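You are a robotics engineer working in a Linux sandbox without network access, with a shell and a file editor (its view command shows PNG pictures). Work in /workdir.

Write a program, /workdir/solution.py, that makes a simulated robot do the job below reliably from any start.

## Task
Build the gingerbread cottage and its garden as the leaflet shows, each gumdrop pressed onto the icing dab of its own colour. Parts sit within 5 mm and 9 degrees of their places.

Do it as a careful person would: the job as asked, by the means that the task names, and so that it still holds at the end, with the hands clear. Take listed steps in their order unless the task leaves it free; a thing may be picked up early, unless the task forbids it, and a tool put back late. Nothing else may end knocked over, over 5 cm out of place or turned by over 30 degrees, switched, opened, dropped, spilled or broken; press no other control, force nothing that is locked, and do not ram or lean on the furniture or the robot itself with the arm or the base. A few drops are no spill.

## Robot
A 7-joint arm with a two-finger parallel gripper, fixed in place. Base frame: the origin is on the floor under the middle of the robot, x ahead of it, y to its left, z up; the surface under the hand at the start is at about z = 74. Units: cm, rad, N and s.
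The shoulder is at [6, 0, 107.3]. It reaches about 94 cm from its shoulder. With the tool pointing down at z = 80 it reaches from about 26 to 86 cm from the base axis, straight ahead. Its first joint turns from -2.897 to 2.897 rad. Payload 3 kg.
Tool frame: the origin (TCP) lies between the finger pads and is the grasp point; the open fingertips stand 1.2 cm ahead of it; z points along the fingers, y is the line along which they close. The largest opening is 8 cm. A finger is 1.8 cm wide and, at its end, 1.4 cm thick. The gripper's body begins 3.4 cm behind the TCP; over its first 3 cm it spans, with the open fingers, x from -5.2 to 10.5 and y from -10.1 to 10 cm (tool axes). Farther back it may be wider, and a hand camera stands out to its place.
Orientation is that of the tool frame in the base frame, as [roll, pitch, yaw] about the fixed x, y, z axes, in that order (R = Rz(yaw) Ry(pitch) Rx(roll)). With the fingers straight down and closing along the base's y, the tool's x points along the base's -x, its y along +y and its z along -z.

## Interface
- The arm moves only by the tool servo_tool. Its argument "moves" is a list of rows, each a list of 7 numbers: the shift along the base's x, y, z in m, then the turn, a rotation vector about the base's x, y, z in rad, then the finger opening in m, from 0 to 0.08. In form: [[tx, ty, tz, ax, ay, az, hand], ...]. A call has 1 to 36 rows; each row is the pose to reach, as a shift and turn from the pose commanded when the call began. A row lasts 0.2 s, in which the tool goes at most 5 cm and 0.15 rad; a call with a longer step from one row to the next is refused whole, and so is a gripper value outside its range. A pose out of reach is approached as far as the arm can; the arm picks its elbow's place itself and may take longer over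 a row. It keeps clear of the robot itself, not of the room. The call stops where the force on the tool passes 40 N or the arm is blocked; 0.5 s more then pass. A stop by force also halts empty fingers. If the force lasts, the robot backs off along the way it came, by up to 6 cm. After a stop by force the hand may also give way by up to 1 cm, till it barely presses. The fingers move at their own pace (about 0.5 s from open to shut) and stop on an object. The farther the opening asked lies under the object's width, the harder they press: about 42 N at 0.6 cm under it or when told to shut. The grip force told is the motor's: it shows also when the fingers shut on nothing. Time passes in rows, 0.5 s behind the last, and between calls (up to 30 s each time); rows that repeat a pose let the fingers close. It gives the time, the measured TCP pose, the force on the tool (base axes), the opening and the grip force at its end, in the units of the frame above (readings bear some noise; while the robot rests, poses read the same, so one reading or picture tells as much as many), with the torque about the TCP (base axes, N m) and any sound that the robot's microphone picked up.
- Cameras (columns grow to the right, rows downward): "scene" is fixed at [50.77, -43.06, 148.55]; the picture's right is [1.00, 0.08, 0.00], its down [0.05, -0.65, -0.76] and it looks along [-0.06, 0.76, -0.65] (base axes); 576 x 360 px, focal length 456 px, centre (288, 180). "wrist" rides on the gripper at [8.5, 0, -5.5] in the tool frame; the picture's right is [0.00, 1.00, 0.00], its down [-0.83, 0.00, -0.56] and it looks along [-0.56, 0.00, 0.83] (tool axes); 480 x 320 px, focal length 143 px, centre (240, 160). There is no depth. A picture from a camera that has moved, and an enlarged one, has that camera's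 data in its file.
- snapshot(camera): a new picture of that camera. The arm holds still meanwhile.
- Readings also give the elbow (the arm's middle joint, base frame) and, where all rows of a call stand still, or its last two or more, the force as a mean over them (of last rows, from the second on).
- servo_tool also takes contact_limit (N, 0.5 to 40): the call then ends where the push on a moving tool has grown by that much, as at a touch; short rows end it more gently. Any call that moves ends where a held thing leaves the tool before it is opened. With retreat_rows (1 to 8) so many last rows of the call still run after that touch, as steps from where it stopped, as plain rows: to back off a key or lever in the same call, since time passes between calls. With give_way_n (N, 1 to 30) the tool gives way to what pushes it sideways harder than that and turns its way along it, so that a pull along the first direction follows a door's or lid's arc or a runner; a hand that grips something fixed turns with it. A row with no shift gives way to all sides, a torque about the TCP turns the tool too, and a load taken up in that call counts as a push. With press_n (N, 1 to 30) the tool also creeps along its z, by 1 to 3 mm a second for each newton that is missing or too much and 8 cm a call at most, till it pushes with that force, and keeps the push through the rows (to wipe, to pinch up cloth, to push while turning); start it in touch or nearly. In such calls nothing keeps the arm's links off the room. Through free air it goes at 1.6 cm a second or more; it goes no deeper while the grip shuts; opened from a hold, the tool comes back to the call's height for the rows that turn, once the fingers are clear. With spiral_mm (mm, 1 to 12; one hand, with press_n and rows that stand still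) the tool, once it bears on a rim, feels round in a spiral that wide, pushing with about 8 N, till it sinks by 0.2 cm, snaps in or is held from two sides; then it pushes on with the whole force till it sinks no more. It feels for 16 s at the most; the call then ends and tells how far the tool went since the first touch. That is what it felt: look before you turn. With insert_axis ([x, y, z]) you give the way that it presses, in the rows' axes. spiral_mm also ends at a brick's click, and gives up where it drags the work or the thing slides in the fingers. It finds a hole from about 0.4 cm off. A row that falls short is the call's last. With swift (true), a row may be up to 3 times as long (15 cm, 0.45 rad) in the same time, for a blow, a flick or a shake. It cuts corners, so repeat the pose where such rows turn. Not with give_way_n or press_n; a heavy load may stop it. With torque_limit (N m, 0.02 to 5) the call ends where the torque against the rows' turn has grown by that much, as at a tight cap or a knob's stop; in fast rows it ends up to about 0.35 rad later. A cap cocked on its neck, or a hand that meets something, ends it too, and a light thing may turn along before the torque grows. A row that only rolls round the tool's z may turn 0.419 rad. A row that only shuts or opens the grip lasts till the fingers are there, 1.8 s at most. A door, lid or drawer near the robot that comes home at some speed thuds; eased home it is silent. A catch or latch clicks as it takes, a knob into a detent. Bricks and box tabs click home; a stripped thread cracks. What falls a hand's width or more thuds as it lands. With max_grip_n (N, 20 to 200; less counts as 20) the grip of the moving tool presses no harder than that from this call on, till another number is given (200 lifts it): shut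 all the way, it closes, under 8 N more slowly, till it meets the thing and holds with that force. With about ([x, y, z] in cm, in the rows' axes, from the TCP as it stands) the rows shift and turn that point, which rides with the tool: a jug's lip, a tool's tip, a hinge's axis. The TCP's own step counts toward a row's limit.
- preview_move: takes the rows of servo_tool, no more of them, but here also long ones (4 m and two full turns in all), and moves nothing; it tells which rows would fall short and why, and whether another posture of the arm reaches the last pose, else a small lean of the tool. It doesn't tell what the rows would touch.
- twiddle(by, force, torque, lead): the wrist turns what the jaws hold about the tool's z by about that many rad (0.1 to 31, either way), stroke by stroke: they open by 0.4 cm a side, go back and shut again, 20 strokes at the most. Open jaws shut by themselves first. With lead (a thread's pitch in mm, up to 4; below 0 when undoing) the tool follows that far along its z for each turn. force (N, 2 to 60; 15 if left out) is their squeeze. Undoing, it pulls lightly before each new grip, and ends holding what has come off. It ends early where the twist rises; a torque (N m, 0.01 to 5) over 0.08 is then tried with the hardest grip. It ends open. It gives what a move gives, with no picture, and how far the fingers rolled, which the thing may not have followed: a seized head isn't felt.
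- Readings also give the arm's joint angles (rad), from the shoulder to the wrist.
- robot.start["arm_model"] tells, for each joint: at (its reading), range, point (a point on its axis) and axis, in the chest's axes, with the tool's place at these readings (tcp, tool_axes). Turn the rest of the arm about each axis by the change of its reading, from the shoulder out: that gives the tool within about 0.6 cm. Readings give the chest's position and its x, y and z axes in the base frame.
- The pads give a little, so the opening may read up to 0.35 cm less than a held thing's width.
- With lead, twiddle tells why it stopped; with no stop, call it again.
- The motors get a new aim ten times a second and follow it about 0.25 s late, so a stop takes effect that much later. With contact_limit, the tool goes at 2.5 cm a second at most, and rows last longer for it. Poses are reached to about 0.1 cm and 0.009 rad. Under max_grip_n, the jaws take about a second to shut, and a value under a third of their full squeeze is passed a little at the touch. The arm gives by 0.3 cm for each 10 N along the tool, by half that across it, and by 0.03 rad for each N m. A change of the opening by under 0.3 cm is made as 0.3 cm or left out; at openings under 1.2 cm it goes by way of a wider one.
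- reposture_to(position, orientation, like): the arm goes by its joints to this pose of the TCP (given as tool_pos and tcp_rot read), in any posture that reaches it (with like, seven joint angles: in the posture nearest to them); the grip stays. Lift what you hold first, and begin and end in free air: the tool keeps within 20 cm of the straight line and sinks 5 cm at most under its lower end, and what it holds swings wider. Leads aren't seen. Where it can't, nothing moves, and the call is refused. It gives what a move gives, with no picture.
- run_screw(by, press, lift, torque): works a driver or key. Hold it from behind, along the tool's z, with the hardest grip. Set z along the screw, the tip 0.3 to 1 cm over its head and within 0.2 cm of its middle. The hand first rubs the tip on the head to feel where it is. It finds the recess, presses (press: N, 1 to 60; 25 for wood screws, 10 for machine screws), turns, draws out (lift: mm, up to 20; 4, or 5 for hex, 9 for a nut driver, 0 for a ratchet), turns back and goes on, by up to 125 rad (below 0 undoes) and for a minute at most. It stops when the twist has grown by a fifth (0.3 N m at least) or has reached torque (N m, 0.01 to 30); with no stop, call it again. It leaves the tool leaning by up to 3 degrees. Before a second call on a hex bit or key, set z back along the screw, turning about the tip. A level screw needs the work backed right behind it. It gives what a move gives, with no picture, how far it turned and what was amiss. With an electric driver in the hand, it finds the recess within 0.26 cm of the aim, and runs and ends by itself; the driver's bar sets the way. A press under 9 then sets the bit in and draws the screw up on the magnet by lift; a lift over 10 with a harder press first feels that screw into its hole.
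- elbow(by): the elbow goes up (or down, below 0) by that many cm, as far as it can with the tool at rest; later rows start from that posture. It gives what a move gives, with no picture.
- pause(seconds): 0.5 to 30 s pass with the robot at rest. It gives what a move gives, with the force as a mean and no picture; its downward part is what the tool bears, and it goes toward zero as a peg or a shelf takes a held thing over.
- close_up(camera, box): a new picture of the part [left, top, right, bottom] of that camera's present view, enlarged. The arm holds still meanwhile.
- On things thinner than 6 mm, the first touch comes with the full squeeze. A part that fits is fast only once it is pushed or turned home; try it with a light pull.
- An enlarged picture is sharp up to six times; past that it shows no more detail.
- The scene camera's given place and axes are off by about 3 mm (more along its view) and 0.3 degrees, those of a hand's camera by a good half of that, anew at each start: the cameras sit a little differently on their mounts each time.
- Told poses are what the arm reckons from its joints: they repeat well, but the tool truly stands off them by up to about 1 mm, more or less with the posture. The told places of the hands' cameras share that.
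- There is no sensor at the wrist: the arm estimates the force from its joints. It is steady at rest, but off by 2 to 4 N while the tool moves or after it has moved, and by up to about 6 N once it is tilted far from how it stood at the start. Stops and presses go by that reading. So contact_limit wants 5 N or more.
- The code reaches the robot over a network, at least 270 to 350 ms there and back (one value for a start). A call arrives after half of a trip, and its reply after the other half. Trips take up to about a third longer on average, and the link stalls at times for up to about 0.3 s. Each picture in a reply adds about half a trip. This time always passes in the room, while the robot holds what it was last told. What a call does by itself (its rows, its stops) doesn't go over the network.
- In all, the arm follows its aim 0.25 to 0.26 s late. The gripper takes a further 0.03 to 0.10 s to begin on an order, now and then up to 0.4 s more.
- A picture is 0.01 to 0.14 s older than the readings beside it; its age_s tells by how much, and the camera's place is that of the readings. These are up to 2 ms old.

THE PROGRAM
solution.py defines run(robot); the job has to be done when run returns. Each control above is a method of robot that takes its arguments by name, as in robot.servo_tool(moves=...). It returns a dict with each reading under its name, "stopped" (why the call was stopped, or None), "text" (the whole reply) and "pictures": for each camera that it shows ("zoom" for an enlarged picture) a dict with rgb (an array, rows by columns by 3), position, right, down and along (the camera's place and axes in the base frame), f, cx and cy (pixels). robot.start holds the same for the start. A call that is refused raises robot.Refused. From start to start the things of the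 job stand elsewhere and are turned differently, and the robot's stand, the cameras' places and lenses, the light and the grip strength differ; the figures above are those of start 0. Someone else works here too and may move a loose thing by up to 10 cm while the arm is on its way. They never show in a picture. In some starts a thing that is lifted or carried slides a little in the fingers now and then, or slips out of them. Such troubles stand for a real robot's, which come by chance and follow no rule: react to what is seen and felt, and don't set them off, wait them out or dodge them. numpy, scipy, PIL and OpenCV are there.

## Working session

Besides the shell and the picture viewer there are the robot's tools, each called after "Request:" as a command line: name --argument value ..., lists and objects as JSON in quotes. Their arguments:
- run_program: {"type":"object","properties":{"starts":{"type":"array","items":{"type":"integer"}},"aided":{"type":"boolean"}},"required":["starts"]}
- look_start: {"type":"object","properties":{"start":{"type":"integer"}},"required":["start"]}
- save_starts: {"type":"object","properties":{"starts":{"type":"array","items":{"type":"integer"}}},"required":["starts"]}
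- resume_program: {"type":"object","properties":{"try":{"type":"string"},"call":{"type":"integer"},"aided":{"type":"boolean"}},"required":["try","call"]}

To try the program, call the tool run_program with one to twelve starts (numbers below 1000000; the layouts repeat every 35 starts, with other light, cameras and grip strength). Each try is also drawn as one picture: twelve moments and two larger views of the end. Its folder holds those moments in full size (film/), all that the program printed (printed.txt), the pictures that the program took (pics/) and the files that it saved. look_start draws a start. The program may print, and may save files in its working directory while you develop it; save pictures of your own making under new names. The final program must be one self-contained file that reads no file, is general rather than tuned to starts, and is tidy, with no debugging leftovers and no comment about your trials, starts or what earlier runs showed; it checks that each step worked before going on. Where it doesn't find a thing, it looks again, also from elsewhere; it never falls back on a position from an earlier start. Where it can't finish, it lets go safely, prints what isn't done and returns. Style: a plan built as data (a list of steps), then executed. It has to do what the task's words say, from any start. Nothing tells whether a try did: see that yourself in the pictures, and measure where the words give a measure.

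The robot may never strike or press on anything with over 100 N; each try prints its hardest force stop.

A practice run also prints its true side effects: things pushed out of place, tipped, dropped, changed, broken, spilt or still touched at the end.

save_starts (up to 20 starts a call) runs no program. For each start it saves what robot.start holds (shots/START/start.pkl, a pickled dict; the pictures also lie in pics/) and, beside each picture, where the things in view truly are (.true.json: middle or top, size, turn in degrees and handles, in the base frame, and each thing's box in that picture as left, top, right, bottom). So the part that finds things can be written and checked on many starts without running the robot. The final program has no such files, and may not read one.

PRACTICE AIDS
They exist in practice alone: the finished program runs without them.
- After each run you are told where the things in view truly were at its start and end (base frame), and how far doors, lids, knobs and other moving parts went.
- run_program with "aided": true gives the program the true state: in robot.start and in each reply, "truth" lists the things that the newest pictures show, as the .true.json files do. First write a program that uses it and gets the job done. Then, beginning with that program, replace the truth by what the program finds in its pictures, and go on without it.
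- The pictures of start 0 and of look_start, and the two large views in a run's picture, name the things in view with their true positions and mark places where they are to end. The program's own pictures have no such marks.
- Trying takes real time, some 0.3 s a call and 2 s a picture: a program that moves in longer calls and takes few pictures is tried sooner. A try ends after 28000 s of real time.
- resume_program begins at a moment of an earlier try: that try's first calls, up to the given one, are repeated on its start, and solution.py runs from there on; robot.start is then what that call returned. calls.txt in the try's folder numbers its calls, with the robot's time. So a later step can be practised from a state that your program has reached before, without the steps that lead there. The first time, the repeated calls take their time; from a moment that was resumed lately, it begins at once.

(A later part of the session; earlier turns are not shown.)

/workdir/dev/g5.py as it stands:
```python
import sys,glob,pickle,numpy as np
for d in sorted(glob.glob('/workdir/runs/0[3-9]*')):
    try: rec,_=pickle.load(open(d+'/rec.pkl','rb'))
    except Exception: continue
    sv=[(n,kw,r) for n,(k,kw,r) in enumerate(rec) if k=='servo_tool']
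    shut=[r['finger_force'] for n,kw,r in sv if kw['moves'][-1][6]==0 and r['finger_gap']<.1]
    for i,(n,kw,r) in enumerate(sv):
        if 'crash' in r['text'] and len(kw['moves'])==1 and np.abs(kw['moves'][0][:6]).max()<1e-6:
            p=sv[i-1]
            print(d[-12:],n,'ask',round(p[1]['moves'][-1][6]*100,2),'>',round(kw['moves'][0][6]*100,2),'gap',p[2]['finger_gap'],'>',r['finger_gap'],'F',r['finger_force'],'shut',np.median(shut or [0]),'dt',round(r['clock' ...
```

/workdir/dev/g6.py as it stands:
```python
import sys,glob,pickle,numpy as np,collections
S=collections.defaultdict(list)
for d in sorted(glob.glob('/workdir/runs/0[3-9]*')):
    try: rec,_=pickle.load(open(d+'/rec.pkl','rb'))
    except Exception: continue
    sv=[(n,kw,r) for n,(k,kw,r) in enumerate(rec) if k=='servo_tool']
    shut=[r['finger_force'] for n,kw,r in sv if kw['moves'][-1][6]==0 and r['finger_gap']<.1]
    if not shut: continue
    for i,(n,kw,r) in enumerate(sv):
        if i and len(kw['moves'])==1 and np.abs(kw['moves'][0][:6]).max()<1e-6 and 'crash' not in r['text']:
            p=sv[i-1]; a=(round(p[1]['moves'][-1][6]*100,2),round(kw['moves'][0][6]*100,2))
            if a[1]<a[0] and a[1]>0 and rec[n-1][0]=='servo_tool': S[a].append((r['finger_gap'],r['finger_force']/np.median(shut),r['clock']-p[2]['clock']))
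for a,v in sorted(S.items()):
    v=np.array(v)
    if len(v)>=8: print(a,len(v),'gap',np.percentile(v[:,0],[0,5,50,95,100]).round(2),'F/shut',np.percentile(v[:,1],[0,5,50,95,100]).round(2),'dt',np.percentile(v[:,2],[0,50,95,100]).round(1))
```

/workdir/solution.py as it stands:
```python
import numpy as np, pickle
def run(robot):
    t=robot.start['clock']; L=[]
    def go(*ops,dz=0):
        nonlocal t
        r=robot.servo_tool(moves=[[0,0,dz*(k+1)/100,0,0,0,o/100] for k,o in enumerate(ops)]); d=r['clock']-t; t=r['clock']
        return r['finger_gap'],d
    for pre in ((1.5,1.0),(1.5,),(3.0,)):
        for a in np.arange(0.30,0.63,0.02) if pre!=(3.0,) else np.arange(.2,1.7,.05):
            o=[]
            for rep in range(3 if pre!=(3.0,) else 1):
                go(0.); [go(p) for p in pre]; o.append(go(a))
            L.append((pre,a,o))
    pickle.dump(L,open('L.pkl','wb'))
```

```bash
cd /workdir; cat src/b_shapes.py src/d_scene.py
```

```text
# ------------------------------------------------------------------ shapes

class Prism:
    """An outline in the x-y plane of `frame`, drawn out along its z from low to high."""

    def __init__(self, colour, outline, low, high, frame=np.eye(4)):
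        outline = np.array(outline, float)
        ahead = np.roll(outline, -1, 0)
        if (outline[:, 0] * ahead[:, 1] - outline[:, 1] * ahead[:, 0]).sum() < 0:
            outline = outline[::-1]
        self.colour, self.outline, self.low, self.high, self.frame = colour, outline, low, high, frame
        self.sides = np.roll(outline, -1, 0) - outline
        self.rings = apply(frame, [[[x, y, z] for x, y in outline] for z in (low, high)])

    def placed(self, T):
        return Prism(self.colour, self.outline, self.low, self.high, T @ self.frame)

    def edges(self, pitch):
        """Points along the edges, each with the edge's direction and its two faces' normals."""
        normals = unit(np.c_[self.sides[:, 1], -self.sides[:, 0], np.zeros(len(self.sides))]) @ self.frame[:3, :3].T
        axis, rows = self.frame[:3, 2], []
        for k, normal in enumerate(normals):
            (a, b), (c, d) = self.rings[:, k], self.rings[:, (k + 1) % len(normals)]
            for start, end, other in ((a, c, -axis), (b, d, axis), (a, b, normals[k - 1])):
                length = np.linalg.norm(end - start)
                if length > 0.22:
                    count = max(1, round(length / pitch))
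                    for share in (np.arange(count) + 1) / (count + 1):
                        rows.append([start + share * (end - start), (end - start) / length, normal, other])
        return np.reshape(rows, (-1, 4, 3))

    def cloud(self, pitch=0.7):
        """Points over both ends and the edges, for clearances."""
        low, high = self.outline.min(0), self.outline.max(0)
        grid = np.mgrid[low[0] + 0.2:high[0]:1.5 * pitch, low[1] + 0.2:high[1]:1.5 * pitch].reshape(2, -1).T
        grid = grid[self.contains(grid)]
        ends = [apply(self.frame, np.c_[grid, np.full(len(grid), z)]) for z in (self.low, self.high)]
        return np.concatenate([*self.rings, self.edges(pitch)[:, 0], *ends])

    def crossings(self, a, b):
        way, to = (b - a)[:, None], self.outline[None] - a[:, None]
        det = way[..., 0] * self.sides[:, 1] - way[..., 1] * self.sides[:, 0] + 1e-12
        t = (to[..., 0] * self.sides[:, 1] - to[..., 1] * self.sides[:, 0]) / det
        s = (to[..., 0] * way[..., 1] - to[..., 1] * way[..., 0]) / det
        return ((t >= 0) & (t < 1) & (s >= 0) & (s < 1)).sum(1)

    def contains(self, points):
        return self.crossings(points, points + [313.7, 171.3]) % 2 == 1

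    def hides(self, eye, points):
        """Which of the points can't be seen from eye because of this prism."""
        back = inv(self.frame)
        eye, way = apply(back, eye), apply(back, points) - apply(back, eye)
        ends = (np.array([[self.low], [self.high]]) - eye[2]) / (way[:, 2] + 1e-12)
        near, far = np.maximum(ends.min(0), 0), np.minimum(ends.max(0), 1)
        a, b = (eye[:2] + way[:, :2] * np.clip(t, 0, 1)[:, None] for t in (near, far))
        return (near < far) & ((self.crossings(a, b) > 0) | self.contains(a))


class Shape:
    """Prisms, the first one lowest, and marks: points on edges that show in a picture."""

    def __init__(self, prisms, marks=None, pitch=0.3):
        self.prisms = prisms
        marks = marks or [(prism.colour, prism.edges(pitch)) for prism in prisms]
        self.marks = np.concatenate([rows for _, rows in marks])
        self.colours = np.concatenate([[colour] * len(rows) for colour, rows in marks])
        self.cloud = np.concatenate([prism.cloud() for prism in prisms])
        self.low, self.high = self.cloud.min(0), self.cloud.max(0)
        self.middle = (self.low + self.high) / 2

    def placed(self, T):
        return [prism.placed(T) for prism in self.prisms]


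def rectangle(x0, x1, y0, y1):
    return [(x0, y0), (x1, y0), (x1, y1), (x0, y1)]


def block(colour, x0, x1, y0, y1, z0, z1):
    return Prism(colour, rectangle(x0, x1, y0, y1), z0, z1)


def circle(radius, x=0.0, y=0.0, count=16):
    angles = np.arange(count) * 2 * np.pi / count
    return np.c_[x + radius * np.cos(angles), y + radius * np.sin(angles)]


def plate(colour, half):
    """An upright biscuit, given by the right half of its outline, with its foot's middle at the origin."""
    outline = half + [(-x, z) for x, z in half[::-1] if x]
    return Shape([Prism(colour, outline, -0.3, 0.3, rot(x=np.pi / 2))], pitch=0.2)


def notch(x, mouth, floor):
    lip = mouth + np.sign(floor - mouth) * 0.28
    return [(x - 0.53, mouth), (x - 0.34, lip), (x - 0.34, floor), (x + 0.34, floor), (x + 0.34, lip), (x + 0.53, mouth)]


def gumdrop(colour):
    """A stack of discs; its marks lie on the smooth skin, with normals a little to either side."""
    profile = np.array([(1.02, 0), (1.01, 0.4), (1.0, 0.8), (0.98, 1.25), (0.88, 1.54), (0.7, 1.78), (0.37, 1.92), (0, 1.95)])
    discs = [Prism(colour, circle(r1), z0, z1) for (_, z0), (r1, z1) in zip(profile[:-2], profile[1:])]
    rows = []
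    for k, (radius, z) in enumerate(profile[:-1]):
        below = np.array([0, -1.0]) if k == 0 else unit((profile[k] - profile[k - 1])[::-1] * [1, -1])
        above = unit((profile[k + 1] - profile[k])[::-1] * [1, -1])
        for angle in np.arange(32) * np.pi / 16:
            turn, side = rot(z=angle)[:3, :3], np.pi / 32
            rows.append(np.array([[radius, 0, z], [0, 1, 0], [below[0], 0, below[1]], [above[0], 0, above[1]]]) @ turn.T)
            middle, along = (profile[k] + profile[k + 1]) / 2, unit(profile[k + 1] - profile[k])
            rows.append(np.array([[middle[0], 0, middle[1]], [along[0], 0, along[1]],
                                  [above[0], -side, above[1]], [above[0], side, above[1]]]) @ turn.T)
    return Shape(discs, [(colour, np.array(rows))])


def rim(prism, pitch, side):
    """Marks round the prism's top that count as an outline from anywhere above; side is -1 round a hole."""
    rows = prism.edges(pitch)
    rows = rows[rows[:, 3, 2] > 0.5]
    rows[:, 2] = 0.01 * side * rows[:, 2] - UP
    return rows


def board():
    """The cake board, with the middle of its iced top at the origin."""
    slots = [block("dark", x - a, x + a, y - b, y + b, -0.01, 0) for x, y, a, b in SLOTS]
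    dabs = [Prism(colour, circle(1.21, x, y, 24), 0, 0.2) for colour, (x, y) in DABS.items()]
    marks = [("white", rim(slot, 0.3, -1)) for slot in slots] + [(dab.colour, dab.edges(0.4)) for dab in dabs]
    marks.append(("foil", rim(block("foil", -14.48, 14.48, -11.98, 11.98, -1.21, -1.2), 1.2, 1)))
    return Shape([block("white", -14, 14, -11.5, 11.5, -2, -0.01)] + slots + dabs, marks)


SLOTS = [(-8.7, 3.5, 0.33, 6.46), (-0.3, 3.5, 0.33, 6.46), (-6.1, -3.4, 0.33, 1.26),
         (9.0, 5.5, 1.46, 0.33), (-10.0, -9.5, 3.06, 0.33), (1.2, -9.5, 3.06, 0.33)]
DABS = {"red": (2.5, -5.2), "yellow": (7.0, -3.0), "green": (7.5, -8.0), "purple": (11.6, -5.2)}
GABLE = notch(4.2, 0, 3.1) + [(5.8, 0), (5.8, 2.8), (6.67, 3.35), (7.78, 4.62), (7.22, 5.1), (6.56, 4.48), (0.2, 9.8)]
BOUGHS = [(1.4, 1.2), (3.2, 1.2), (1.8, 3.4), (2.6, 3.4), (1.35, 5.4), (1.9, 5.4)]
SHAPES = {
    "board": board(),
    "wall": plate("biscuit", [(6.4, 0), (6.4, 6.9)] + notch(4.8, 6.9, 3.9)[::-1]),
    "window gable": plate("biscuit", GABLE),
    "doorway gable": plate("biscuit", [(0, 4.3), (0.92, 3.92), (1.3, 3.0), (1.3, 0)] + GABLE),
    "door": plate("red", [(1.2, 0), (1.2, 3.9), (1.11, 4.36), (0.85, 4.75), (0.46, 5.01), (0, 5.1)]),
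    "forked tree": plate("fir", [(1.4, 0)] + [(x, z + 1) for x, z in BOUGHS] + [(0.95, 8)] + notch(0, 8, 4.4)[:2:-1]),
    "pointed tree": plate("fir", notch(0, 0, 3.6)[3:] + [(1.4, 0)] + BOUGHS + [(0, 8.6)]),
    "fence": plate("biscuit", [(3, 0), (3, 3.4), (2.25, 4.2), (1.5, 3.4), (0.75, 4.2), (0, 3.4)]),
    "roof": Shape([block("biscuit", -4.15, 4.15, -6.4, 6.4, 0, 0.6)]
                  + [block("pink", -0.83, 0.83, y - 0.83, y + 0.83, 0.6, 2.0) for y in (-4, 0, 4)]),
    "wafer": Shape([Prism("wafer", circle(0.7), -6, 6, shift(z=0.7) @ rot(y=np.pi / 2))]),
    "big rack": Shape([block("dark", -6.45, 6.45, -8.0, 8.0, 0, 2.0)]),
    "small rack": Shape([block("dark", -3.7, 3.7, -8.9, 8.9, 0, 2.0)]),
    "leaflet": Shape([Prism("paper", rectangle(-21, 21, 0, 29.7), -0.3, 0, rot(x=1.09))], pitch=1.0),
    **{colour + " gumdrop": gumdrop(colour) for colour in DABS},
}
RACKS = {
    "big rack": [("wall", -5.7), ("wall", -1.9), ("window gable", 1.9), ("doorway gable", 5.7)],
    "small rack": [("forked tree", -7.2), ("pointed tree", -3.6), ("door", 0), ("fence", 3.6), ("fence", 7.2)],
}


def hand_boxes(gap):
    """The hand as boxes (x0, x1, y0, y1, z0, z1) in the tool's frame: fingers first."""
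    finger = [(0.9, 0, 1.4, -0.7, 1.2), (1.0, 0.7, 1.8, -1.3, -0.7), (1.0, 1.0, 2.2, -1.9, -1.3), (1.1, 1.1, 2.6, -3.4, -1.9)]
    boxes = [(-x, x, *sorted((side * (gap / 2 + a), side * (gap / 2 + b))), z0, z1)
             for x, a, b, z0, z1 in finger for side in (-1, 1)]
    return np.array(boxes + [(-2.0, 2.0, -10.1, 10.1, -6.0, -3.4), (-3.0, 3.0, -10.3, 10.3, -11, -6.0),
                             (-5.3, -2.0, -2.5, 2.5, -7.0, -3.4), (6.8, 10.7, -1.6, 1.6, -9.5, -4.6),
                             (2.0, 7.0, -1.0, 1.0, -9.5, -6.5), (-6.0, 6.0, -6.0, 6.0, -28, -10.5)])


def pads(gap):
    """The two dark finger pads in the tool's frame."""
    outline = [(-0.9, -0.6), (0.9, -0.6), (0.9, 0.88), (0.58, 1.2), (-0.58, 1.2), (-0.9, 0.88)]
    return Shape([Prism("dark", outline, low, low + 0.95, rot(x=np.pi / 2)) for low in (gap / 2, -gap / 2 - 0.95)], pitch=0.15)


# ------------------------------------------------------------------ what is where

FULL_TURN = np.arange(45) * 2 * np.pi / 45
# how a thing is searched for: its yaws, pixels per cm, and the slack of its fit (shifts and turns, in its own axes)
SEARCH = {
    "board": (FULL_TURN, 1.6, [0.5, 0.5, 0.02, 0.001, 0.001, 0.04]),
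    "rack": (FULL_TURN, 2.0, [0.5, 0.5, 0.02, 0.001, 0.001, 0.04]),
    "roof": (FULL_TURN[:23], 3.0, [0.5, 0.5, 0.2, 0.02, 0.02, 0.05]),
    "wafer": (FULL_TURN[:23], 3.5, [0.5, 0.5, 0.3, 0.001, 0.03, 0.05]),
    "gumdrop": ([0.0], 5.0, [0.5, 0.5, 0.3, 0.001, 0.001, 0.001]),
}
LEVELS = {"board": TABLE + 2, "rack": TABLE}
IN_RACK = [0.4, 0.2, 0.03, 0.03, 0.004, 0.02]


class Thing:
    """A thing with its pose, which rides with its carrier: the rack that it stands in, or the board."""

    def __init__(self, name, carrier=None, local=None):
        self.name, self.kind, self.shape = name, name.split()[-1], SHAPES[name]
        self.carrier, self.local = carrier, local
        self.on_edge = any(name == part for content in RACKS.values() for part, _ in content)
        self.step = None  # the one that has placed it

    @property
    def T(self):
        if self.carrier is None:
            return self.local
        return None if self.carrier.T is None else self.carrier.T @ self.local

    @T.setter
    def T(self, T):
        self.local = T if self.carrier is None else inv(self.carrier.T) @ T

    @property
    def cloud(self):
        return apply(self.T, self.shape.cloud)


def box_round(point, half, height=0.0):
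    return point + np.array(list(itertools.product((-half, half), (-half, half), (-height, height))))


def clearance(tool, boxes, cloud):
    """How far each of the boxes, given in the tool's frame, is from the cloud and the table."""
    local = apply(inv(tool), cloud)
    local = local[((local > boxes[:, 0::2].min(0) - 3) & (local < boxes[:, 1::2].max(0) + 3)).all(1), None]
    beyond = np.maximum(boxes[:, 0::2] - local, local - boxes[:, 1::2])
    distance = np.linalg.norm(np.maximum(beyond, 0), axis=2) + np.minimum(beyond.max(2), 0)
    lowest = np.minimum(boxes[:, 0::2] * tool[2, :3], boxes[:, 1::2] * tool[2, :3]).sum(1) + tool[2, 3]
    return np.minimum(distance.min(0, initial=3.0), lowest - TABLE)


class Scene:
    """Knows the things on the table, finds them and moves the hand about between them."""

    def __init__(self, robot):
        self.arm = Arm(robot)
        self.camera = Camera(self.arm)
        self.board, self.leaflet = Thing("board"), Thing("leaflet")
        self.things = [self.board, self.leaflet]
        for name, content in RACKS.items():
            rack = Thing(name)
            self.things += [rack] + [Thing(part, rack, shift(0, y, 0.8)) for part, y in content]
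        self.things += [Thing(name) for name in ("roof", "roof", "wafer", *(colour + " gumdrop" for colour in DABS))]
        self.held, self.hold = None, np.eye(4)

    def others(self, *without):
        return [thing for thing in self.things if thing.T is not None and thing is not self.held and thing not in without]

    def obstacles(self, *without):
        return np.concatenate([np.zeros((0, 3))] + [thing.cloud for thing in self.others(*without)])

    def blockers(self, thing):
        """The prisms that may hide a part of the thing from the camera."""
        near = self.arm.aim[:3, 3] if thing is self.held else thing.T[:3, 3]
        prisms = [prism for other in self.others(thing) if np.linalg.norm((other.T[:3, 3] - near)[:2]) < 28
                  for prism in other.shape.placed(other.T) if prism.high - prism.low > 0.02]
        if self.held not in (None, thing):
            prisms += self.held.shape.placed(self.arm.aim @ self.hold)
        return prisms

    def boxes(self):
        """The hand with what it holds."""
        boxes = hand_boxes(self.arm.gap)
        if self.held:
            cloud = apply(self.hold, self.held.shape.cloud)
            boxes = np.r_[boxes, [np.c_[cloud.min(0), cloud.max(0)].ravel()]]
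        return boxes

    def route(self, goal):
        """Poses up, across and down to the goal, high enough to pass over everything and within reach."""
        arm, cloud, boxes, routes = self.arm, self.obstacles(), self.boxes(), []
        joints = arm.solve(goal)
        for rise, inward in itertools.product(np.arange(0, 41, 2), (0, 4, 9)):
            height = min(arm.aim[2, 3], goal[2, 3]) + rise
            start, end = (shift(z=max(0, height - T[2, 3])) @ T for T in (arm.aim, goal))
            way = arm.arc(start, end, joints, inward)
            if rise == 40 or all(clearance(T, boxes, cloud).min() > 2.5 for T in [start, way[-1], *way]):
                routes.append(arm.line(arm.aim, start, 2.5) + [start] + way + arm.line(end, goal, 2.5))
                if all(arm.solve(T) is not None for T in way[1:-1:2]):
                    return routes[-1]
                if len(routes) == 6:
                    break
        return routes[0]

    def untwist(self):
        """Goes by the joints to a plain posture higher up, if one of the ways there keeps clear of everything."""
        arm, cloud, boxes, options = self.arm, self.obstacles(), self.boxes(), []
        upright = shift(*arm.aim[:3, 3]) @ hand_down(arm.stance(arm.aim)[2])
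        for height, T in itertools.product((25, 32, 39), (arm.aim, upright)):
            T = shift(z=max(0, TABLE + height - T[2, 3])) @ T
            joints = arm.solve(T)
            if joints is not None and abs(joints[2]) < 0.4 and abs(joints[4]) < 1.0:
                way = [arm.forward(arm.joints + share * (joints - arm.joints))[0] for share in np.linspace(0, 1, 25)]
                options.append((min(clearance(tool, boxes, cloud).min() for tool in way), T, joints))
        room, T, joints = max(options, key=lambda option: option[0], default=(0, None, None))
        self.note("untwist", room, arm.joints, joints)
        if room > 1.5:
            with contextlib.suppress(arm.robot.Refused):
                arm.reposture(T, joints)

    def travel(self, goal):
        arm, stop = self.arm, None
        for _ in range(3):
            if stop or (arm.twisted() and not self.held):
                arm.move(shift(z=np.clip(TABLE + 20 - arm.aim[2, 3], 0, 6)) @ arm.aim, step=2.0)
                self.untwist()
            stop = arm.follow(self.route(goal))
            if stop != "fell short":
                break
            self.note("short", arm.joints, (arm.tool - goal)[:3, 3])
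        if stop:
            raise Trouble(f"the arm was stopped on its way ({stop})")

    def viewpoints(self, point, height, slant=0.0, facing=None):
        """Poses from which the camera looks at the point, the handiest first, each from another side."""
        arm, cloud, boxes, found = self.arm, self.obstacles(), self.boxes(), []
        headings = arm.azimuth(point) + np.arange(4) * np.pi / 2 if facing is None else facing
        for heading in headings:
            for tilt, more, extra in ((-0.3, 0, 0), (-0.3, 0, 6), (0, 0.3, 0), (0.2, 0.5, 0), (-0.6, -0.3, 0), (0, 0.4, 8)):
                eye = point + (height + extra) * (UP - np.tan(slant + more) * rot(z=heading)[:3, 0])
                T = shift(*eye) @ hand_down(heading, tilt + 0.7 * slant) @ shift(*-MOUNT[:3, 3])
                q = arm.solve(T)
                if slant + more < 1 and q is not None and q[3] > 1.0 and clearance(T, boxes, cloud).min() > 2.5:
                    found.append((abs(q[6] - arm.joints[6]) + 5 * abs(more) + 0.1 * extra, T))
                    break
        return [T for _, T in sorted(found, key=lambda pair: pair[0])]

    def spot(self, thing, view, near, radius):
        """Searches the picture for the thing, with all that it carries. Returns a score and the pose."""
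        yaws, scale, _ = SEARCH[thing.kind]
        prisms = thing.shape.prisms + [prism for other in self.things if other.carrier is thing and other is not self.held
                                       for prism in other.shape.placed(other.local)]
        taken = [(other.T, other.shape.high[:2] + min(thing.shape.high[:2]) / 2) for other in self.others(thing)
                 if other.kind in ("board", "rack") or other.name == thing.name]
        return search(view, prisms, np.r_[near[:2], LEVELS.get(thing.kind, TABLE)], radius, yaws, scale, taken)

    def refit(self, thing, views, reach, slack=None, enough=0.5):
        """Fits the thing's pose to the pictures. Returns whether it is there."""
        slack = SEARCH[thing.kind][2] if slack is None else slack
        T = shift(*thing.T[:2, 3], LEVELS[thing.kind]) @ rot(z=yaw_of(thing.T)) if thing.kind in LEVELS else thing.T
        T, share = fit(views, thing.shape, T, slack, reach, self.blockers(thing))
        self.note("refit", thing.name, share, (inv(thing.T) @ T)[:3, 3], rotvec(inv(thing.T) @ T))
        if share > enough:
            thing.T = T
        return share > enough

    def turn_right_way(self, rack, view):
        """A rack looks the same either way round, so the outlines of the biscuits in it decide."""
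        def agreement(T):
            rack.T = T
            return sum(fit([view], part.shape, part.T, IN_RACK, 0.5, self.blockers(part))[1]
                       for part in self.others() if part.carrier is rack)

        rack.T = max((rack.T, rack.T @ rot(z=np.pi)), key=agreement)

    def sweep(self, azimuth, offsets):
        """Pictures from high up, at these angles round the shoulder."""
        for offset in offsets:
            point = self.arm.polar(azimuth + offset, 60, TABLE)
            self.travel(shift(*point + 42 * UP) @ hand_down(azimuth + offset + np.pi / 2, -0.3) @ shift(*-MOUNT[:3, 3]))
            yield self.camera.shoot(apply(shift(*point) @ rot(z=azimuth + offset), box_round(0, 1) * [32, 20, 0]))

    def survey(self):
        """Finds the board, where the fixed camera points or else anywhere in reach, and then all the rest."""
        arm, fixed = self.arm, self.arm.robot.start["pictures"]["scene"]
        focus = np.array(fixed["position"]) + np.array(fixed["along"]) * (TABLE - fixed["position"][2]) / fixed["along"][2]
        arm.move(shift(z=max(0, TABLE + 32 - arm.aim[2, 3])) @ arm.aim)
        for view in self.sweep(arm.azimuth(focus), (0, -0.4, 0.4, 0.8, -0.8, -1.2)):
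            palest = view.rgb.min(2)
            self.camera.balance(view, view.rgb[palest >= np.percentile(palest, 97)])
            score, T = self.spot(self.board, view, view.eye, 26)
            if score > 0.33:
                self.board.T = T
                if self.refit(self.board, [view], 1.0):
                    break
        else:
            raise Trouble("the cake board isn't in sight")
        icing = apply(self.board.T, np.mgrid[-13:13.1, -10:10.1, 0:1].reshape(3, -1).T)
        self.camera.balance(view, view.sample(view.project(icing)[None])[0])
        calibrated, views = self.camera.calibrate(), []
        for view in self.sweep(arm.azimuth(self.board.T[:3, 3]), (-0.7, -0.35, 0, 0.35, 0.7)):
            views.append(view)
            calibrated = calibrated or self.camera.calibrate()
        self.find_leaflet()
        for thing in self.things[2:]:
            if thing.carrier is None:
                score, T = max((self.spot(thing, view, view.eye, 32) for view in views), key=lambda pair: pair[0])
                thing.T = T if score > 0.4 else None
                self.note("survey", thing.name, score, T[:3, 3])

    def find_leaflet(self):
        """The leaflet stands behind the board and is only in the way; its foot tells where."""
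        arm, middle = self.arm, self.board.T[:3, 3]
        azimuth = arm.azimuth(middle)
        near = arm.polar(azimuth, arm.radius(middle) + 24, TABLE)
        self.travel(shift(*arm.polar(azimuth, arm.radius(middle) - 5, TABLE + 36)) @ hand_down(azimuth, -0.1))
        view = self.camera.shoot(box_round(near, 34))
        foot = Prism("paper", rectangle(-21, 21, 0, 4), -0.3, 0, self.leaflet.shape.prisms[0].frame)
        score, T = search(view, [foot], near, 12, azimuth - np.pi / 2 + np.arange(-5, 6) * 0.14, 1.5)
        self.note("leaflet", score, T[:3, 3], self.camera.white, self.camera.amend[:3, 3])
        if score > 0.25:
            self.leaflet.T = T
            self.refit(self.leaflet, [view], 2.0, [2, 2, 0.05, 0.003, 0.003, 0.1])

    def locate(self, thing):
        """Finds a thing on the table afresh: where it last was, from two sides, then all over. Returns the picture."""
        for wide in (False, True):
            if wide:
                views = self.sweep(self.arm.azimuth(self.board.T[:3, 3]), (0.9, 0.55, 0.2, -0.15, -0.5, -0.85))
                score, T = max((self.spot(thing, view, view.eye, 34) for view in views), key=lambda pair: pair[0])
                thing.T = T if score > 0.3 else None
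            if thing.T is None:
                continue
            near, size = thing.T[:3, 3], max(thing.shape.high[:2])
            for viewpoint in self.viewpoints(near, 22 + size)[:2]:
                self.travel(viewpoint)
                view = self.camera.shoot(box_round(near, 8 + size / 2))
                score, T = self.spot(thing, view, near, 12)
                self.note("spot", thing.name, score, T[:3, 3] - near)
                if score > 0.4:
                    thing.T = T
                    if self.refit(thing, [view], 0.7):
                        if thing.kind == "rack":
                            self.turn_right_way(thing, view)
                        return view
        raise Trouble(f"the {thing.name} isn't in sight")

    def examine(self, thing):
        """Measures a part that should stand in its rack or on the board, a biscuit by its face. Returns the picture."""
        middle, expected, blockers = apply(thing.T, thing.shape.middle), thing.T, self.blockers(thing)
        marks = apply(expected, thing.shape.marks[:, 0] + 0.1 * unit(thing.shape.marks[:, 2:].sum(1)))

        def hidden(T):
            return np.any([prism.hides((T @ MOUNT)[:3, 3], marks) for prism in blockers], 0).mean().round(1)

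        if thing.on_edge:
            viewpoints = self.viewpoints(middle, 19, 0.65, yaw_of(expected) + np.pi / 2 + np.array([0, np.pi, 0.5, np.pi - 0.5]))
            slack, starts = [0.5, 0.1, 0.4, 0.04, 0.08, 0.03], [shift(), shift(z=1), shift(1.3), shift(-1.3)]
            starts += [shift(-2 * tilt, 0, 0.5) @ rot(y=tilt) for tilt in (0.2, -0.2, 0.4, -0.4)]
        else:
            viewpoints = self.viewpoints(middle, 19, 0.65) if thing.kind == "gumdrop" else self.viewpoints(middle, 22)
            slack, starts = [0.6, 0.6, 0.15, 0.03, 0.05, 0.08], [shift(), shift(1.2), shift(-1.2), shift(y=1.2), shift(y=-1.2)]
        for viewpoint in sorted(viewpoints, key=hidden)[:2]:
            self.travel(viewpoint)
            view = self.camera.shoot(np.r_[thing.cloud, box_round(middle, 5, 3)])
            self.refit(thing.carrier, [view], 0.4, [0.1, 0.1, 0.02, 0.001, 0.001, 0.003])
            blockers, best = self.blockers(thing), (None, 0.6)
            for start in starts:
                best = max(best, fit([view], thing.shape, thing.T @ start, slack, 0.9, blockers), key=lambda pair: pair[1])
                if best[1] > 0.8:
                    break
            if best[0] is not None:
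                self.note("examine", best[1], (inv(thing.T) @ best[0])[:3, 3], rotvec(inv(thing.T) @ best[0]))
                thing.T = best[0]
                return view
        raise Trouble(f"the {thing.name} isn't where it should be")
```

```bash
cd /workdir; python3 dev/g5.py; python3 dev/g6.py
```

```text
/030_start71 21 ask 3.0 > 0.0 gap 2.97 > 0.55 F 24.3 shut 18.9 dt 1.2 {}
/030_start79 21 ask 3.0 > 0.0 gap 3.0 > 0.59 F 37.2 shut 0.0 dt 1.3 {}
039_start111 73 ask 1.5 > 0.46 gap 1.46 > 0.4 F 0.1 shut 23.4 dt 1.6 {}
039_start112 61 ask 1.5 > 0.46 gap 1.44 > 0.38 F 0.1 shut 28.15 dt 1.6 {}
039_start113 41 ask 1.5 > 0.46 gap 1.48 > 0.41 F 0.0 shut 29.3 dt 1.7 {}
040_start112 45 ask 1.5 > 0.46 gap 1.47 > 0.38 F 0.0 shut 27.4 dt 1.5 {}
040_start113 45 ask 1.5 > 0.46 gap 1.48 > 0.41 F 0.0 shut 29.2 dt 1.7 {}
042_start119 135 ask 1.5 > 0.46 gap 1.5 > 0.4 F 0.0 shut 30.3 dt 1.2 {}
045_start123 107 ask 1.5 > 0.46 gap 1.5 > 0.65 F 24.0 shut 20.5 dt 1.5 {}
047_start115 31 ask 1.8 > 0.46 gap 1.79 > 0.62 F 23.2 shut 33.95 dt 1.9 {}
047_start119 7 ask 1.5 > 0.46 gap 1.5 > 0.61 F 37.8 shut 30.1 dt 1.5 {}
047_start119 40 ask 1.8 > 0.46 gap 1.8 > 0.4 F 0.0 shut 30.1 dt 1.2 {}
049_start115 246 ask 1.2 > 0.46 gap 1.2 > 0.74 F 38.1 shut 33.9 dt 1.2 {}
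049_start119 297 ask 1.5 > 0.46 gap 1.5 > 0.61 F 38.4 shut 30.2 dt 1.0 {}
049_start119 327 ask 1.5 > 1.0 gap 1.43 > 1.02 F 0.0 shut 30.2 dt 1.0 {}
050_start159 298 ask 1.0 > 0.46 gap 0.99 > 0.57 F 19.4 shut 24.3 dt 2.0 {}
051_start115 207 ask 1.0 > 0.46 gap 0.99 > 0.76 F 37.7 shut 32.1 dt 1.9 {}
051_start115 220 ask 1.5 > 0.0 gap 1.5 > 0.64 F 23.5 shut 32.1 dt 2.0 {'max_grip_n': 20}
051_start115 349 ask 1.5 > 0.0 gap 1.5 > 0.0 F 3.2 shut 32.1 dt 1.4 {'max_grip_n': 20}
051_start119 144 ask 1.5 > 0.0 gap 1.5 > 0.7 F 23.2 shut 29.950000000000003 dt 1.9 {'max_grip_n': 20}
051_start119 166 ask 1.0 > 0.46 gap 0.97 > 0.82 F 20.7 shut 29.950000000000003 dt 2.2 {}
051_start119 179 ask 1.5 > 0.0 gap 1.5 > 0.68 F 19.1 shut 29.950000000000003 dt 1.9 {'max_grip_n': 20}
051_start119 309 ask 1.5 > 0.0 gap 1.5 > 0.6 F 19.1 shut 29.950000000000003 dt 2.2 {'max_grip_n': 20}
051_start159 143 ask 1.5 > 0.0 gap 1.5 > 0.73 F 31.0 shut 23.0 dt 1.6 {'max_grip_n': 20}
051_start159 161 ask 1.0 > 0.46 gap 0.99 > 0.81 F 19.0 shut 23.0 dt 1.8 {}
051_start159 174 ask 1.5 > 0.0 gap 1.5 > 0.64 F 24.4 shut 23.0 dt 2.0 {'max_grip_n': 20}
051_start159 302 ask 1.5 > 0.0 gap 1.5 > 0.57 F 18.6 shut 23.0 dt 2.0 {'max_grip_n': 20}
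052_start119 229 ask 1.0 > 0.56 gap 1.0 > 0.68 F 19.5 shut 30.0 dt 2.2 {}
052_start119 289 ask 1.0 > 0.56 gap 1.0 > 0.6 F 0.0 shut 30.0 dt 1.8 {}
052_start159 73 ask 1.0 > 0.56 gap 0.99 > 0.68 F 20.1 shut 24.0 dt 2.2 {}
052_start159 103 ask 1.0 > 0.56 gap 0.99 > 0.99 F 18.7 shut 24.0 dt 1.9 {}
052_start159 133 ask 1.0 > 0.56 gap 0.99 > 0.66 F 19.4 shut 24.0 dt 1.8 {}
052_start159 149 ask 1.0 > 0.56 gap 0.99 > 0.57 F 29.7 shut 24.0 dt 1.3 {}
054_start115 37 ask 1.0 > 0.46 gap 0.97 > 0.76 F 22.0 shut 34.2 dt 2.0 {}
054_start115 59 ask 1.0 > 0.46 gap 0.99 > 1.2 F 41.4 shut 34.2 dt 1.9 {}
054_start115 77 ask 1.0 > 0.46 gap 0.97 > 0.69 F 39.0 shut 34.2 dt 1.7 {}
054_start115 99 ask 1.0 > 0.46 gap 0.97 > 0.6 F 5.8 shut 34.2 dt 1.8 {}
054_start115 117 ask 1.0 > 0.46 gap 0.99 > 0.6 F 6.1 shut 34.2 dt 2.1 {}
054_start119 34 ask 1.0 > 0.46 gap 0.97 > 0.79 F 23.0 shut 29.9 dt 1.8 {}
054_start119 52 ask 1.0 > 0.46 gap 0.97 > 0.76 F 21.1 shut 29.9 dt 1.7 {}
054_start119 71 ask 1.0 > 0.46 gap 0.96 > 0.85 F 20.6 shut 29.9 dt 2.5 {}
054_start119 165 ask 1.5 > 0.46 gap 1.5 > 0.6 F 7.3 shut 29.9 dt 1.2 {}
054_start119 188 ask 1.0 > 0.46 gap 0.97 > 0.58 F 9.0 shut 29.9 dt 1.8 {}
054_start159 34 ask 1.0 > 0.46 gap 0.99 > 0.86 F 19.5 shut 22.6 dt 1.9 {}
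054_start159 56 ask 1.0 > 0.46 gap 0.99 > 1.12 F 31.3 shut 22.6 dt 2.1 {}
054_start159 74 ask 1.0 > 0.46 gap 0.97 > 0.73 F 18.2 shut 22.6 dt 1.8 {}
054_start159 105 ask 1.0 > 0.46 gap 0.99 > 0.59 F 7.1 shut 22.6 dt 2.2 {}
055_start115 33 ask 1.0 > 0.35 gap 0.99 > 0.51 F 22.7 shut 32.5 dt 1.6 {}
055_start115 47 ask 1.0 > 0.35 gap 0.99 > 0.71 F 23.5 shut 32.5 dt 1.7 {}
055_start115 61 ask 1.0 > 0.35 gap 0.99 > 0.64 F 23.0 shut 32.5 dt 1.5 {}
055_start115 75 ask 1.0 > 0.35 gap 0.99 > 0.57 F 14.3 shut 32.5 dt 1.6 {}
055_start119 30 ask 1.0 > 0.35 gap 1.0 > 0.61 F 21.3 shut 28.25 dt 1.7 {}
055_start119 44 ask 1.0 > 0.35 gap 1.0 > 0.68 F 19.8 shut 28.25 dt 1.9 {}
055_start119 115 ask 1.1 > 0.35 gap 1.06 > 0.73 F 39.1 shut 28.25 dt 1.0 {}
055_start119 129 ask 1.0 > 0.35 gap 1.0 > 0.6 F 15.7 shut 28.25 dt 1.7 {}
055_start119 143 ask 1.0 > 0.35 gap 1.0 > 0.58 F 12.9 shut 28.25 dt 1.9 {}
056_start123 37 ask 1.0 > 0.42 gap 1.0 > 0.72 F 22.2 shut 20.45 dt 1.8 {}
056_start127 37 ask 1.0 > 0.42 gap 0.99 > 0.87 F 32.6 shut 34.8 dt 1.8 {}
057_start115 59 ask 1.1 > 0.48 gap 1.08 > 0.48 F 41.1 shut 33.7 dt 1.2 {}
057_start115 88 ask 1.1 > 0.48 gap 1.08 > 1.1 F 34.6 shut 33.7 dt 1.5 {}
057_start115 105 ask 1.1 > 0.48 gap 1.08 > 0.46 F 0.2 shut 33.7 dt 1.5 {}
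057_start115 121 ask 1.1 > 0.48 gap 1.08 > 0.6 F 5.3 shut 33.7 dt 1.8 {}
057_start115 137 ask 1.1 > 0.48 gap 1.08 > 0.6 F 5.8 shut 33.7 dt 1.9 {}
057_start119 56 ask 1.1 > 0.48 gap 1.09 > 0.84 F 22.3 shut 30.25 dt 1.9 {}
057_start119 72 ask 1.1 > 0.48 gap 1.09 > 0.68 F 18.8 shut 30.25 dt 1.9 {}
057_start119 89 ask 1.1 > 0.48 gap 1.08 > 0.79 F 19.9 shut 30.25 dt 1.9 {}
057_start119 227 ask 1.1 > 0.48 gap 1.09 > 0.58 F 5.2 shut 30.25 dt 2.0 {}
057_start159 56 ask 1.1 > 0.48 gap 1.1 > 0.51 F 29.9 shut 24.2 dt 2.0 {}
057_start159 179 ask 1.1 > 0.48 gap 1.1 > 0.68 F 27.3 shut 24.2 dt 1.9 {}
058_start115 135 ask 0.46 > 1.5 gap 0.6 > 1.5 F 0.0 shut 33.95 dt 1.3 {}
068_start135 28 ask 1.0 > 0.46 gap 1.01 > 0.41 F 0.0 shut 21.2 dt 1.2 {}
077_start146 111 ask 1.0 > 0.46 gap 0.99 > 0.65 F 23.9 shut 19.6 dt 1.1 {}
078_start144 67 ask 0.6 > 0.3 gap 0.59 > 1.18 F 45.0 shut 34.6 dt 1.5 {}
078_start144 79 ask 0.6 > 0.2 gap 0.59 > 0.19 F 0.1 shut 34.6 dt 1.4 {}
078_start144 91 ask 0.6 > 0.3 gap 0.62 > 0.19 F 0.1 shut 34.6 dt 1.5 {}
078_start144 103 ask 0.6 > 0.3 gap 0.59 > 0.56 F 14.5 shut 34.6 dt 1.8 {}
078_start144 115 ask 0.6 > 0.2 gap 0.59 > 0.56 F 22.8 shut 34.6 dt 1.7 {}
078_start144 127 ask 0.6 > 0.3 gap 0.59 > 0.59 F 18.2 shut 34.6 dt 1.8 {}
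078_start146 67 ask 0.6 > 0.3 gap 0.61 > 0.75 F 21.2 shut 19.6 dt 1.9 {}
078_start146 79 ask 0.6 > 0.2 gap 0.61 > 0.2 F 0.0 shut 19.6 dt 1.5 {}
078_start146 91 ask 0.6 > 0.3 gap 0.61 > 0.2 F 0.0 shut 19.6 dt 1.5 {}
078_start146 103 ask 0.6 > 0.3 gap 0.61 > 0.58 F 12.8 shut 19.6 dt 1.8 {}
078_start146 115 ask 0.6 > 0.2 gap 0.61 > 0.58 F 15.4 shut 19.6 dt 1.7 {}
078_start146 127 ask 0.6 > 0.3 gap 0.61 > 0.58 F 12.3 shut 19.6 dt 1.8 {}
079_start146 11 ask 0.6 > 0.0 gap 0.61 > 0.78 F 19.8 shut 19.4 dt 1.6 {'max_grip_n': 20}
079_start146 42 ask 0.6 > 0.15 gap 0.61 > 0.0 F 4.5 shut 19.4 dt 1.4 {'max_grip_n': 20}
079_start146 54 ask 0.6 > 0.0 gap 0.61 > 0.54 F 23.5 shut 19.4 dt 1.5 {'max_grip_n': 20}
079_start146 66 ask 0.6 > 0.0 gap 0.61 > 0.58 F 24.9 shut 19.4 dt 1.3 {'max_grip_n': 200}
079_start146 78 ask 0.6 > 0.15 gap 0.61 > 0.58 F 23.9 shut 19.4 dt 1.1 {'max_grip_n': 20}
083_start150 91 ask 1.0 > 0.48 gap 0.99 > 0.41 F 0.1 shut 27.9 dt 1.8 {}
083_start152 60 ask 1.0 > 0.48 gap 0.99 > 0.39 F 0.2 shut 19.0 dt 2.0 {}
083_start153 27 ask 1.0 > 0.48 gap 1.01 > 0.39 F 0.1 shut 17.3 dt 2.0 {}
083_start155 27 ask 1.0 > 0.48 gap 1.0 > 0.4 F 0.1 shut 27.0 dt 1.8 {}
083_start157 89 ask 1.0 > 0.48 gap 0.99 > 0.4 F 0.1 shut 34.2 dt 1.5 {}
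083_start158 129 ask 1.0 > 0.48 gap 1.01 > 0.73 F 19.9 shut 28.6 dt 2.2 {}
(0.76, 0.46) 9 gap [0.38 0.38 0.4  0.4  0.4 ] F/shut [0.   0.   0.   0.01 0.01] dt [1.2 1.5 1.6 1.6]
(0.8, 0.46) 18 gap [0.38 0.38 0.4  0.51 0.51] F/shut [0. 0. 0. 0. 0.] dt [1.2 1.5 1.7 1.7]
(0.84, 0.46) 9 gap [0.36 0.38 0.4  0.51 0.51] F/shut [0.   0.   0.   0.01 0.01] dt [1.2 1.4 1.6 1.6]
(0.85, 0.46) 9 gap [0.38 0.39 0.4  0.4  0.4 ] F/shut [0.   0.   0.   0.01 0.01] dt [1.3 1.5 1.7 1.7]
(0.88, 0.46) 9 gap [0.39 0.39 0.4  0.52 0.53] F/shut [0.   0.   0.   0.01 0.01] dt [1.2 1.5 1.7 1.7]
(0.9, 0.46) 9 gap [0.4 0.4 0.4 0.4 0.4] F/shut [0.   0.   0.   0.01 0.01] dt [1.  1.2 1.3 1.3]
(0.92, 0.46) 9 gap [0.4 0.4 0.4 0.4 0.4] F/shut [0.   0.   0.   0.01 0.01] dt [1.  1.3 1.5 1.6]
(1.0, 0.35) 16 gap [0.4  0.4  0.57 0.58 0.63] F/shut [0.   0.   0.39 0.5  0.7 ] dt [1.  1.2 1.7 1.8]
(1.0, 0.44) 17 gap [0.4  0.4  0.6  0.61 0.61] F/shut [0.   0.01 0.26 0.39 0.39] dt [1.  1.2 1.3 1.3]
(1.0, 0.46) 575 gap [0.39 0.56 0.6  0.6  0.61] F/shut [0.   0.2  0.26 0.29 0.33] dt [1.  1.2 1.4 1.7]
(1.0, 0.48) 30 gap [0.4  0.48 0.6  0.61 0.61] F/shut [0.   0.09 0.23 0.26 0.27] dt [1.1 1.4 1.6 1.7]
(1.0, 0.56) 62 gap [0.46 0.58 0.6  0.64 0.66] F/shut [0.   0.   0.01 0.15 0.17] dt [1.  1.4 5.9 5.9]
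(1.1, 0.46) 24 gap [0.4  0.4  0.59 0.61 0.61] F/shut [0.   0.   0.25 0.28 0.29] dt [1.1 1.2 1.4 1.4]
(1.1, 0.48) 114 gap [0.57 0.58 0.59 0.6  0.6 ] F/shut [0.22 0.24 0.26 0.28 0.29] dt [1.  1.2 1.4 1.5]
(1.2, 0.46) 31 gap [0.4 0.4 0.6 0.6 0.6] F/shut [0.   0.   0.26 0.28 0.31] dt [1.  1.2 1.4 1.6]
(1.3, 0.46) 85 gap [0.38 0.4  0.58 0.6  0.6 ] F/shut [0.   0.   0.23 0.28 0.3 ] dt [1.  1.2 1.4 1.5]
(1.3, 1.0) 29 gap [0.99 0.99 1.   1.01 1.01] F/shut [0.   0.   0.   0.01 0.01] dt [1.  1.5 1.6 1.7]
(1.4, 0.46) 22 gap [0.6 0.6 0.6 0.6 0.6] F/shut [0.24 0.24 0.26 0.27 0.28] dt [1.  1.3 1.4 1.4]
(1.45, 0.46) 20 gap [0.6 0.6 0.6 0.6 0.6] F/shut [0.22 0.23 0.26 0.28 0.28] dt [1.1 1.3 1.5 1.9]
(1.5, 0.46) 311 gap [0.36 0.57 0.59 0.61 0.61] F/shut [0.   0.2  0.25 0.28 0.33] dt [1.  1.2 1.4 1.6]
(1.5, 0.5) 22 gap [0.4  0.41 0.6  0.6  0.6 ] F/shut [0.   0.01 0.26 0.27 0.28] dt [1.1 1.3 1.4 1.6]
(1.5, 0.6) 69 gap [0.54 0.59 0.59 0.61 0.62] F/shut [0.   0.   0.   0.03 1.1 ] dt [1.  1.2 1.5 1.5]
(1.5, 0.76) 9 gap [0.79 0.79 0.79 0.8  0.8 ] F/shut [0.   0.   0.   0.01 0.01] dt [1.  1.3 1.4 1.4]
(1.5, 0.8) 37 gap [0.79 0.79 0.79 0.8  0.8 ] F/shut [0.   0.   0.   0.01 0.01] dt [1.  1.3 1.4 1.5]
(1.5, 0.84) 9 gap [0.79 0.79 0.79 0.8  0.8 ] F/shut [0.   0.   0.   0.01 0.01] dt [1.  1.2 1.4 1.5]
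(1.5, 0.88) 9 gap [0.79 0.79 0.79 0.8  0.8 ] F/shut [0.   0.   0.   0.01 0.01] dt [1.  1.2 1.3 1.3]
(1.5, 0.92) 9 gap [1.   1.   1.   1.01 1.01] F/shut [0.   0.   0.   0.01 0.01] dt [1.  1.2 1.3 1.3]
(1.5, 1.0) 672 gap [0.92 0.99 0.99 1.01 1.05] F/shut [0.   0.   0.   0.01 0.01] dt [1.  1.2 1.3 1.6]
(1.5, 1.1) 111 gap [1.08 1.08 1.1  1.1  1.1 ] F/shut [0.   0.   0.   0.01 0.01] dt [1.  1.5 1.6 1.7]
(1.5, 1.2) 13 gap [1.2 1.2 1.2 1.2 1.2] F/shut [0. 0. 0. 0. 0.] dt [1.  1.5 1.6 1.6]
(1.55, 0.46) 20 gap [0.6 0.6 0.6 0.6 0.6] F/shut [0.23 0.24 0.26 0.28 0.28] dt [1.1 1.3 1.4 1.4]
(1.6, 0.46) 22 gap [0.6 0.6 0.6 0.6 0.6] F/shut [0.24 0.24 0.26 0.27 0.28] dt [1.1 1.2 1.3 1.3]
(1.8, 0.46) 20 gap [0.6 0.6 0.6 0.6 0.6] F/shut [0.24 0.24 0.26 0.28 0.28] dt [1.2 1.3 1.4 1.5]
(1.8, 1.0) 87 gap [0.94 0.94 0.99 1.   1.03] F/shut [0.   0.   0.   0.01 0.01] dt [1.  1.2 1.3 1.4]
(1.8, 1.1) 52 gap [1.06 1.09 1.1  1.1  1.1 ] F/shut [0.   0.   0.   0.01 0.01] dt [1.  1.3 1.5 1.5]
(1.8, 1.2) 10 gap [1.19 1.19 1.2  1.21 1.21] F/shut [0.   0.   0.   0.01 0.01] dt [1.  1.2 1.3 1.3]
(1.8, 1.5) 24 gap [1.46 1.46 1.5  1.5  1.56] F/shut [0.   0.   0.   0.01 0.01] dt [1.  1.5 1.6 1.6]
(2.2, 0.46) 20 gap [0.6 0.6 0.6 0.6 0.6] F/shut [0.25 0.25 0.26 0.27 0.27] dt [1.  1.3 1.3 1.4]
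(2.4, 1.2) 46 gap [1.3  1.3  1.33 1.37 1.38] F/shut [0.18 0.2  0.23 0.34 0.37] dt [1.1 1.3 1.9 1.9]
(2.5, 1.44) 88 gap [1.64 1.65 1.66 1.68 1.68] F/shut [0.22 0.24 0.41 0.55 0.57] dt [1.  1.3 1.5 1.8]
(3.2, 1.75) 126 gap [1.91 1.92 1.95 1.98 2.23] F/shut [0.17 0.21 0.37 0.52 1.27] dt [1.  1.4 1.6 1.9]
```

```bash
cd /workdir; cat dev/x_replay.py; echo ------; cat dev/x_replay2.py; ls runs | tail -30; for d in runs/08[0-24]*; do echo $d; cat $d/printed.txt | head -20; done
```

```text
import sys
from rp import *
run,n,ks=sys.argv[1],int(sys.argv[2]),sys.argv[3]
d,rec,st=load(run)
kw=rec[n][1]
print(np.round(np.array(kw['moves'])*[100,100,100,1,1,1,100],3))
open('/workdir/solution.py','w').write(f'''
import numpy as np
from scipy.spatial.transform import Rotation as R
ROWS=np.array({kw['moves']})
OPT={ {a:b for a,b in kw.items() if a!='moves'} }
def run(robot):
    base=np.array([0.]*7); k0=0
    for k in {ks}:
        rows=ROWS[k0:k].copy(); rows[:,:3]-=base[:3]; rows[:,3:6]=(R.from_rotvec(rows[:,3:6])*R.from_rotvec(base[3:6]).inv()).as_rotvec()
        a=robot.servo_tool(moves=rows.tolist(),**OPT); base=ROWS[k-1]; k0=k
        print(k,a['tool_pos'],a['tcp_rot'],a['contact_force'],a['ft_torque'],a['finger_gap'],a['finger_force'],'crash' in a['text'],a['stopped'])
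        z=robot.close_up(camera='scene',box=[200,110,400,235])
        print([(t['name'],t['centre'],t['yaw'],t.get('tilt')) for t in z.get('truth',[]) if 'door' in t['name'] or 'board' in t['name']])
        if 'crash' in a['text'] or a['stopped']: break
''')
------
import sys
from rp import *
run,n,sub,upto=sys.argv[1],int(sys.argv[2]),int(sys.argv[3]),int(sys.argv[4])
side=np.array(eval(sys.argv[5])) if len(sys.argv)>5 else np.zeros(3)
d,rec,st=load(run)
kw=rec[n][1]; R=np.array(kw['moves'])[:upto]; R[:,:3]+=side/100
R0=np.r_[[np.r_[np.zeros(6),R[0,6]]],R]; rows=[]
for a,b in zip(R0[:-1],R0[1:]):
    k=sub if len(rows)>3 and np.abs(a-b).max()>1e-6 else 1
    rows+=[a+(b-a)*(i+1)/k for i in range(k)]
print(len(rows))
open('/workdir/solution.py','w').write(f'''
def run(robot):
    a=robot.servo_tool(moves={np.array(rows).tolist()},contact_limit=9)
    print(a['clock'],a['tool_pos'],a['tcp_rot'],a['contact_force'],a['finger_gap'],a['finger_force'],'crash' in a['text'],a['stopped'])
    z=robot.close_up(camera='scene',box=[200,110,400,235])
    print([(t['centre'],t['yaw'],t.get('tilt')) for t in z.get('truth',[]) if 'door' in t['name'].split()])
''')
070_start135
071_start135
072_start135
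073_start135
074_start135
075_start129
076_start129
077_start141
077_start142
077_start143
077_start144
077_start145
077_start146
077_start147
077_start148
078_start144
078_start146
079_start146
080_start146
081_start135
082_start146
083_start149
083_start150
083_start151
083_start152
083_start153
083_start155
083_start157
083_start158
084_start153
runs/080_start146
(0.49,) 0.61 4.9 1.3  | runs/081_start135
(0.49,) 0.6 5.6 1.4  | runs/082_start146
(0.46,) 0.65 23.8 1.1 CRASH | runs/084_start153
```

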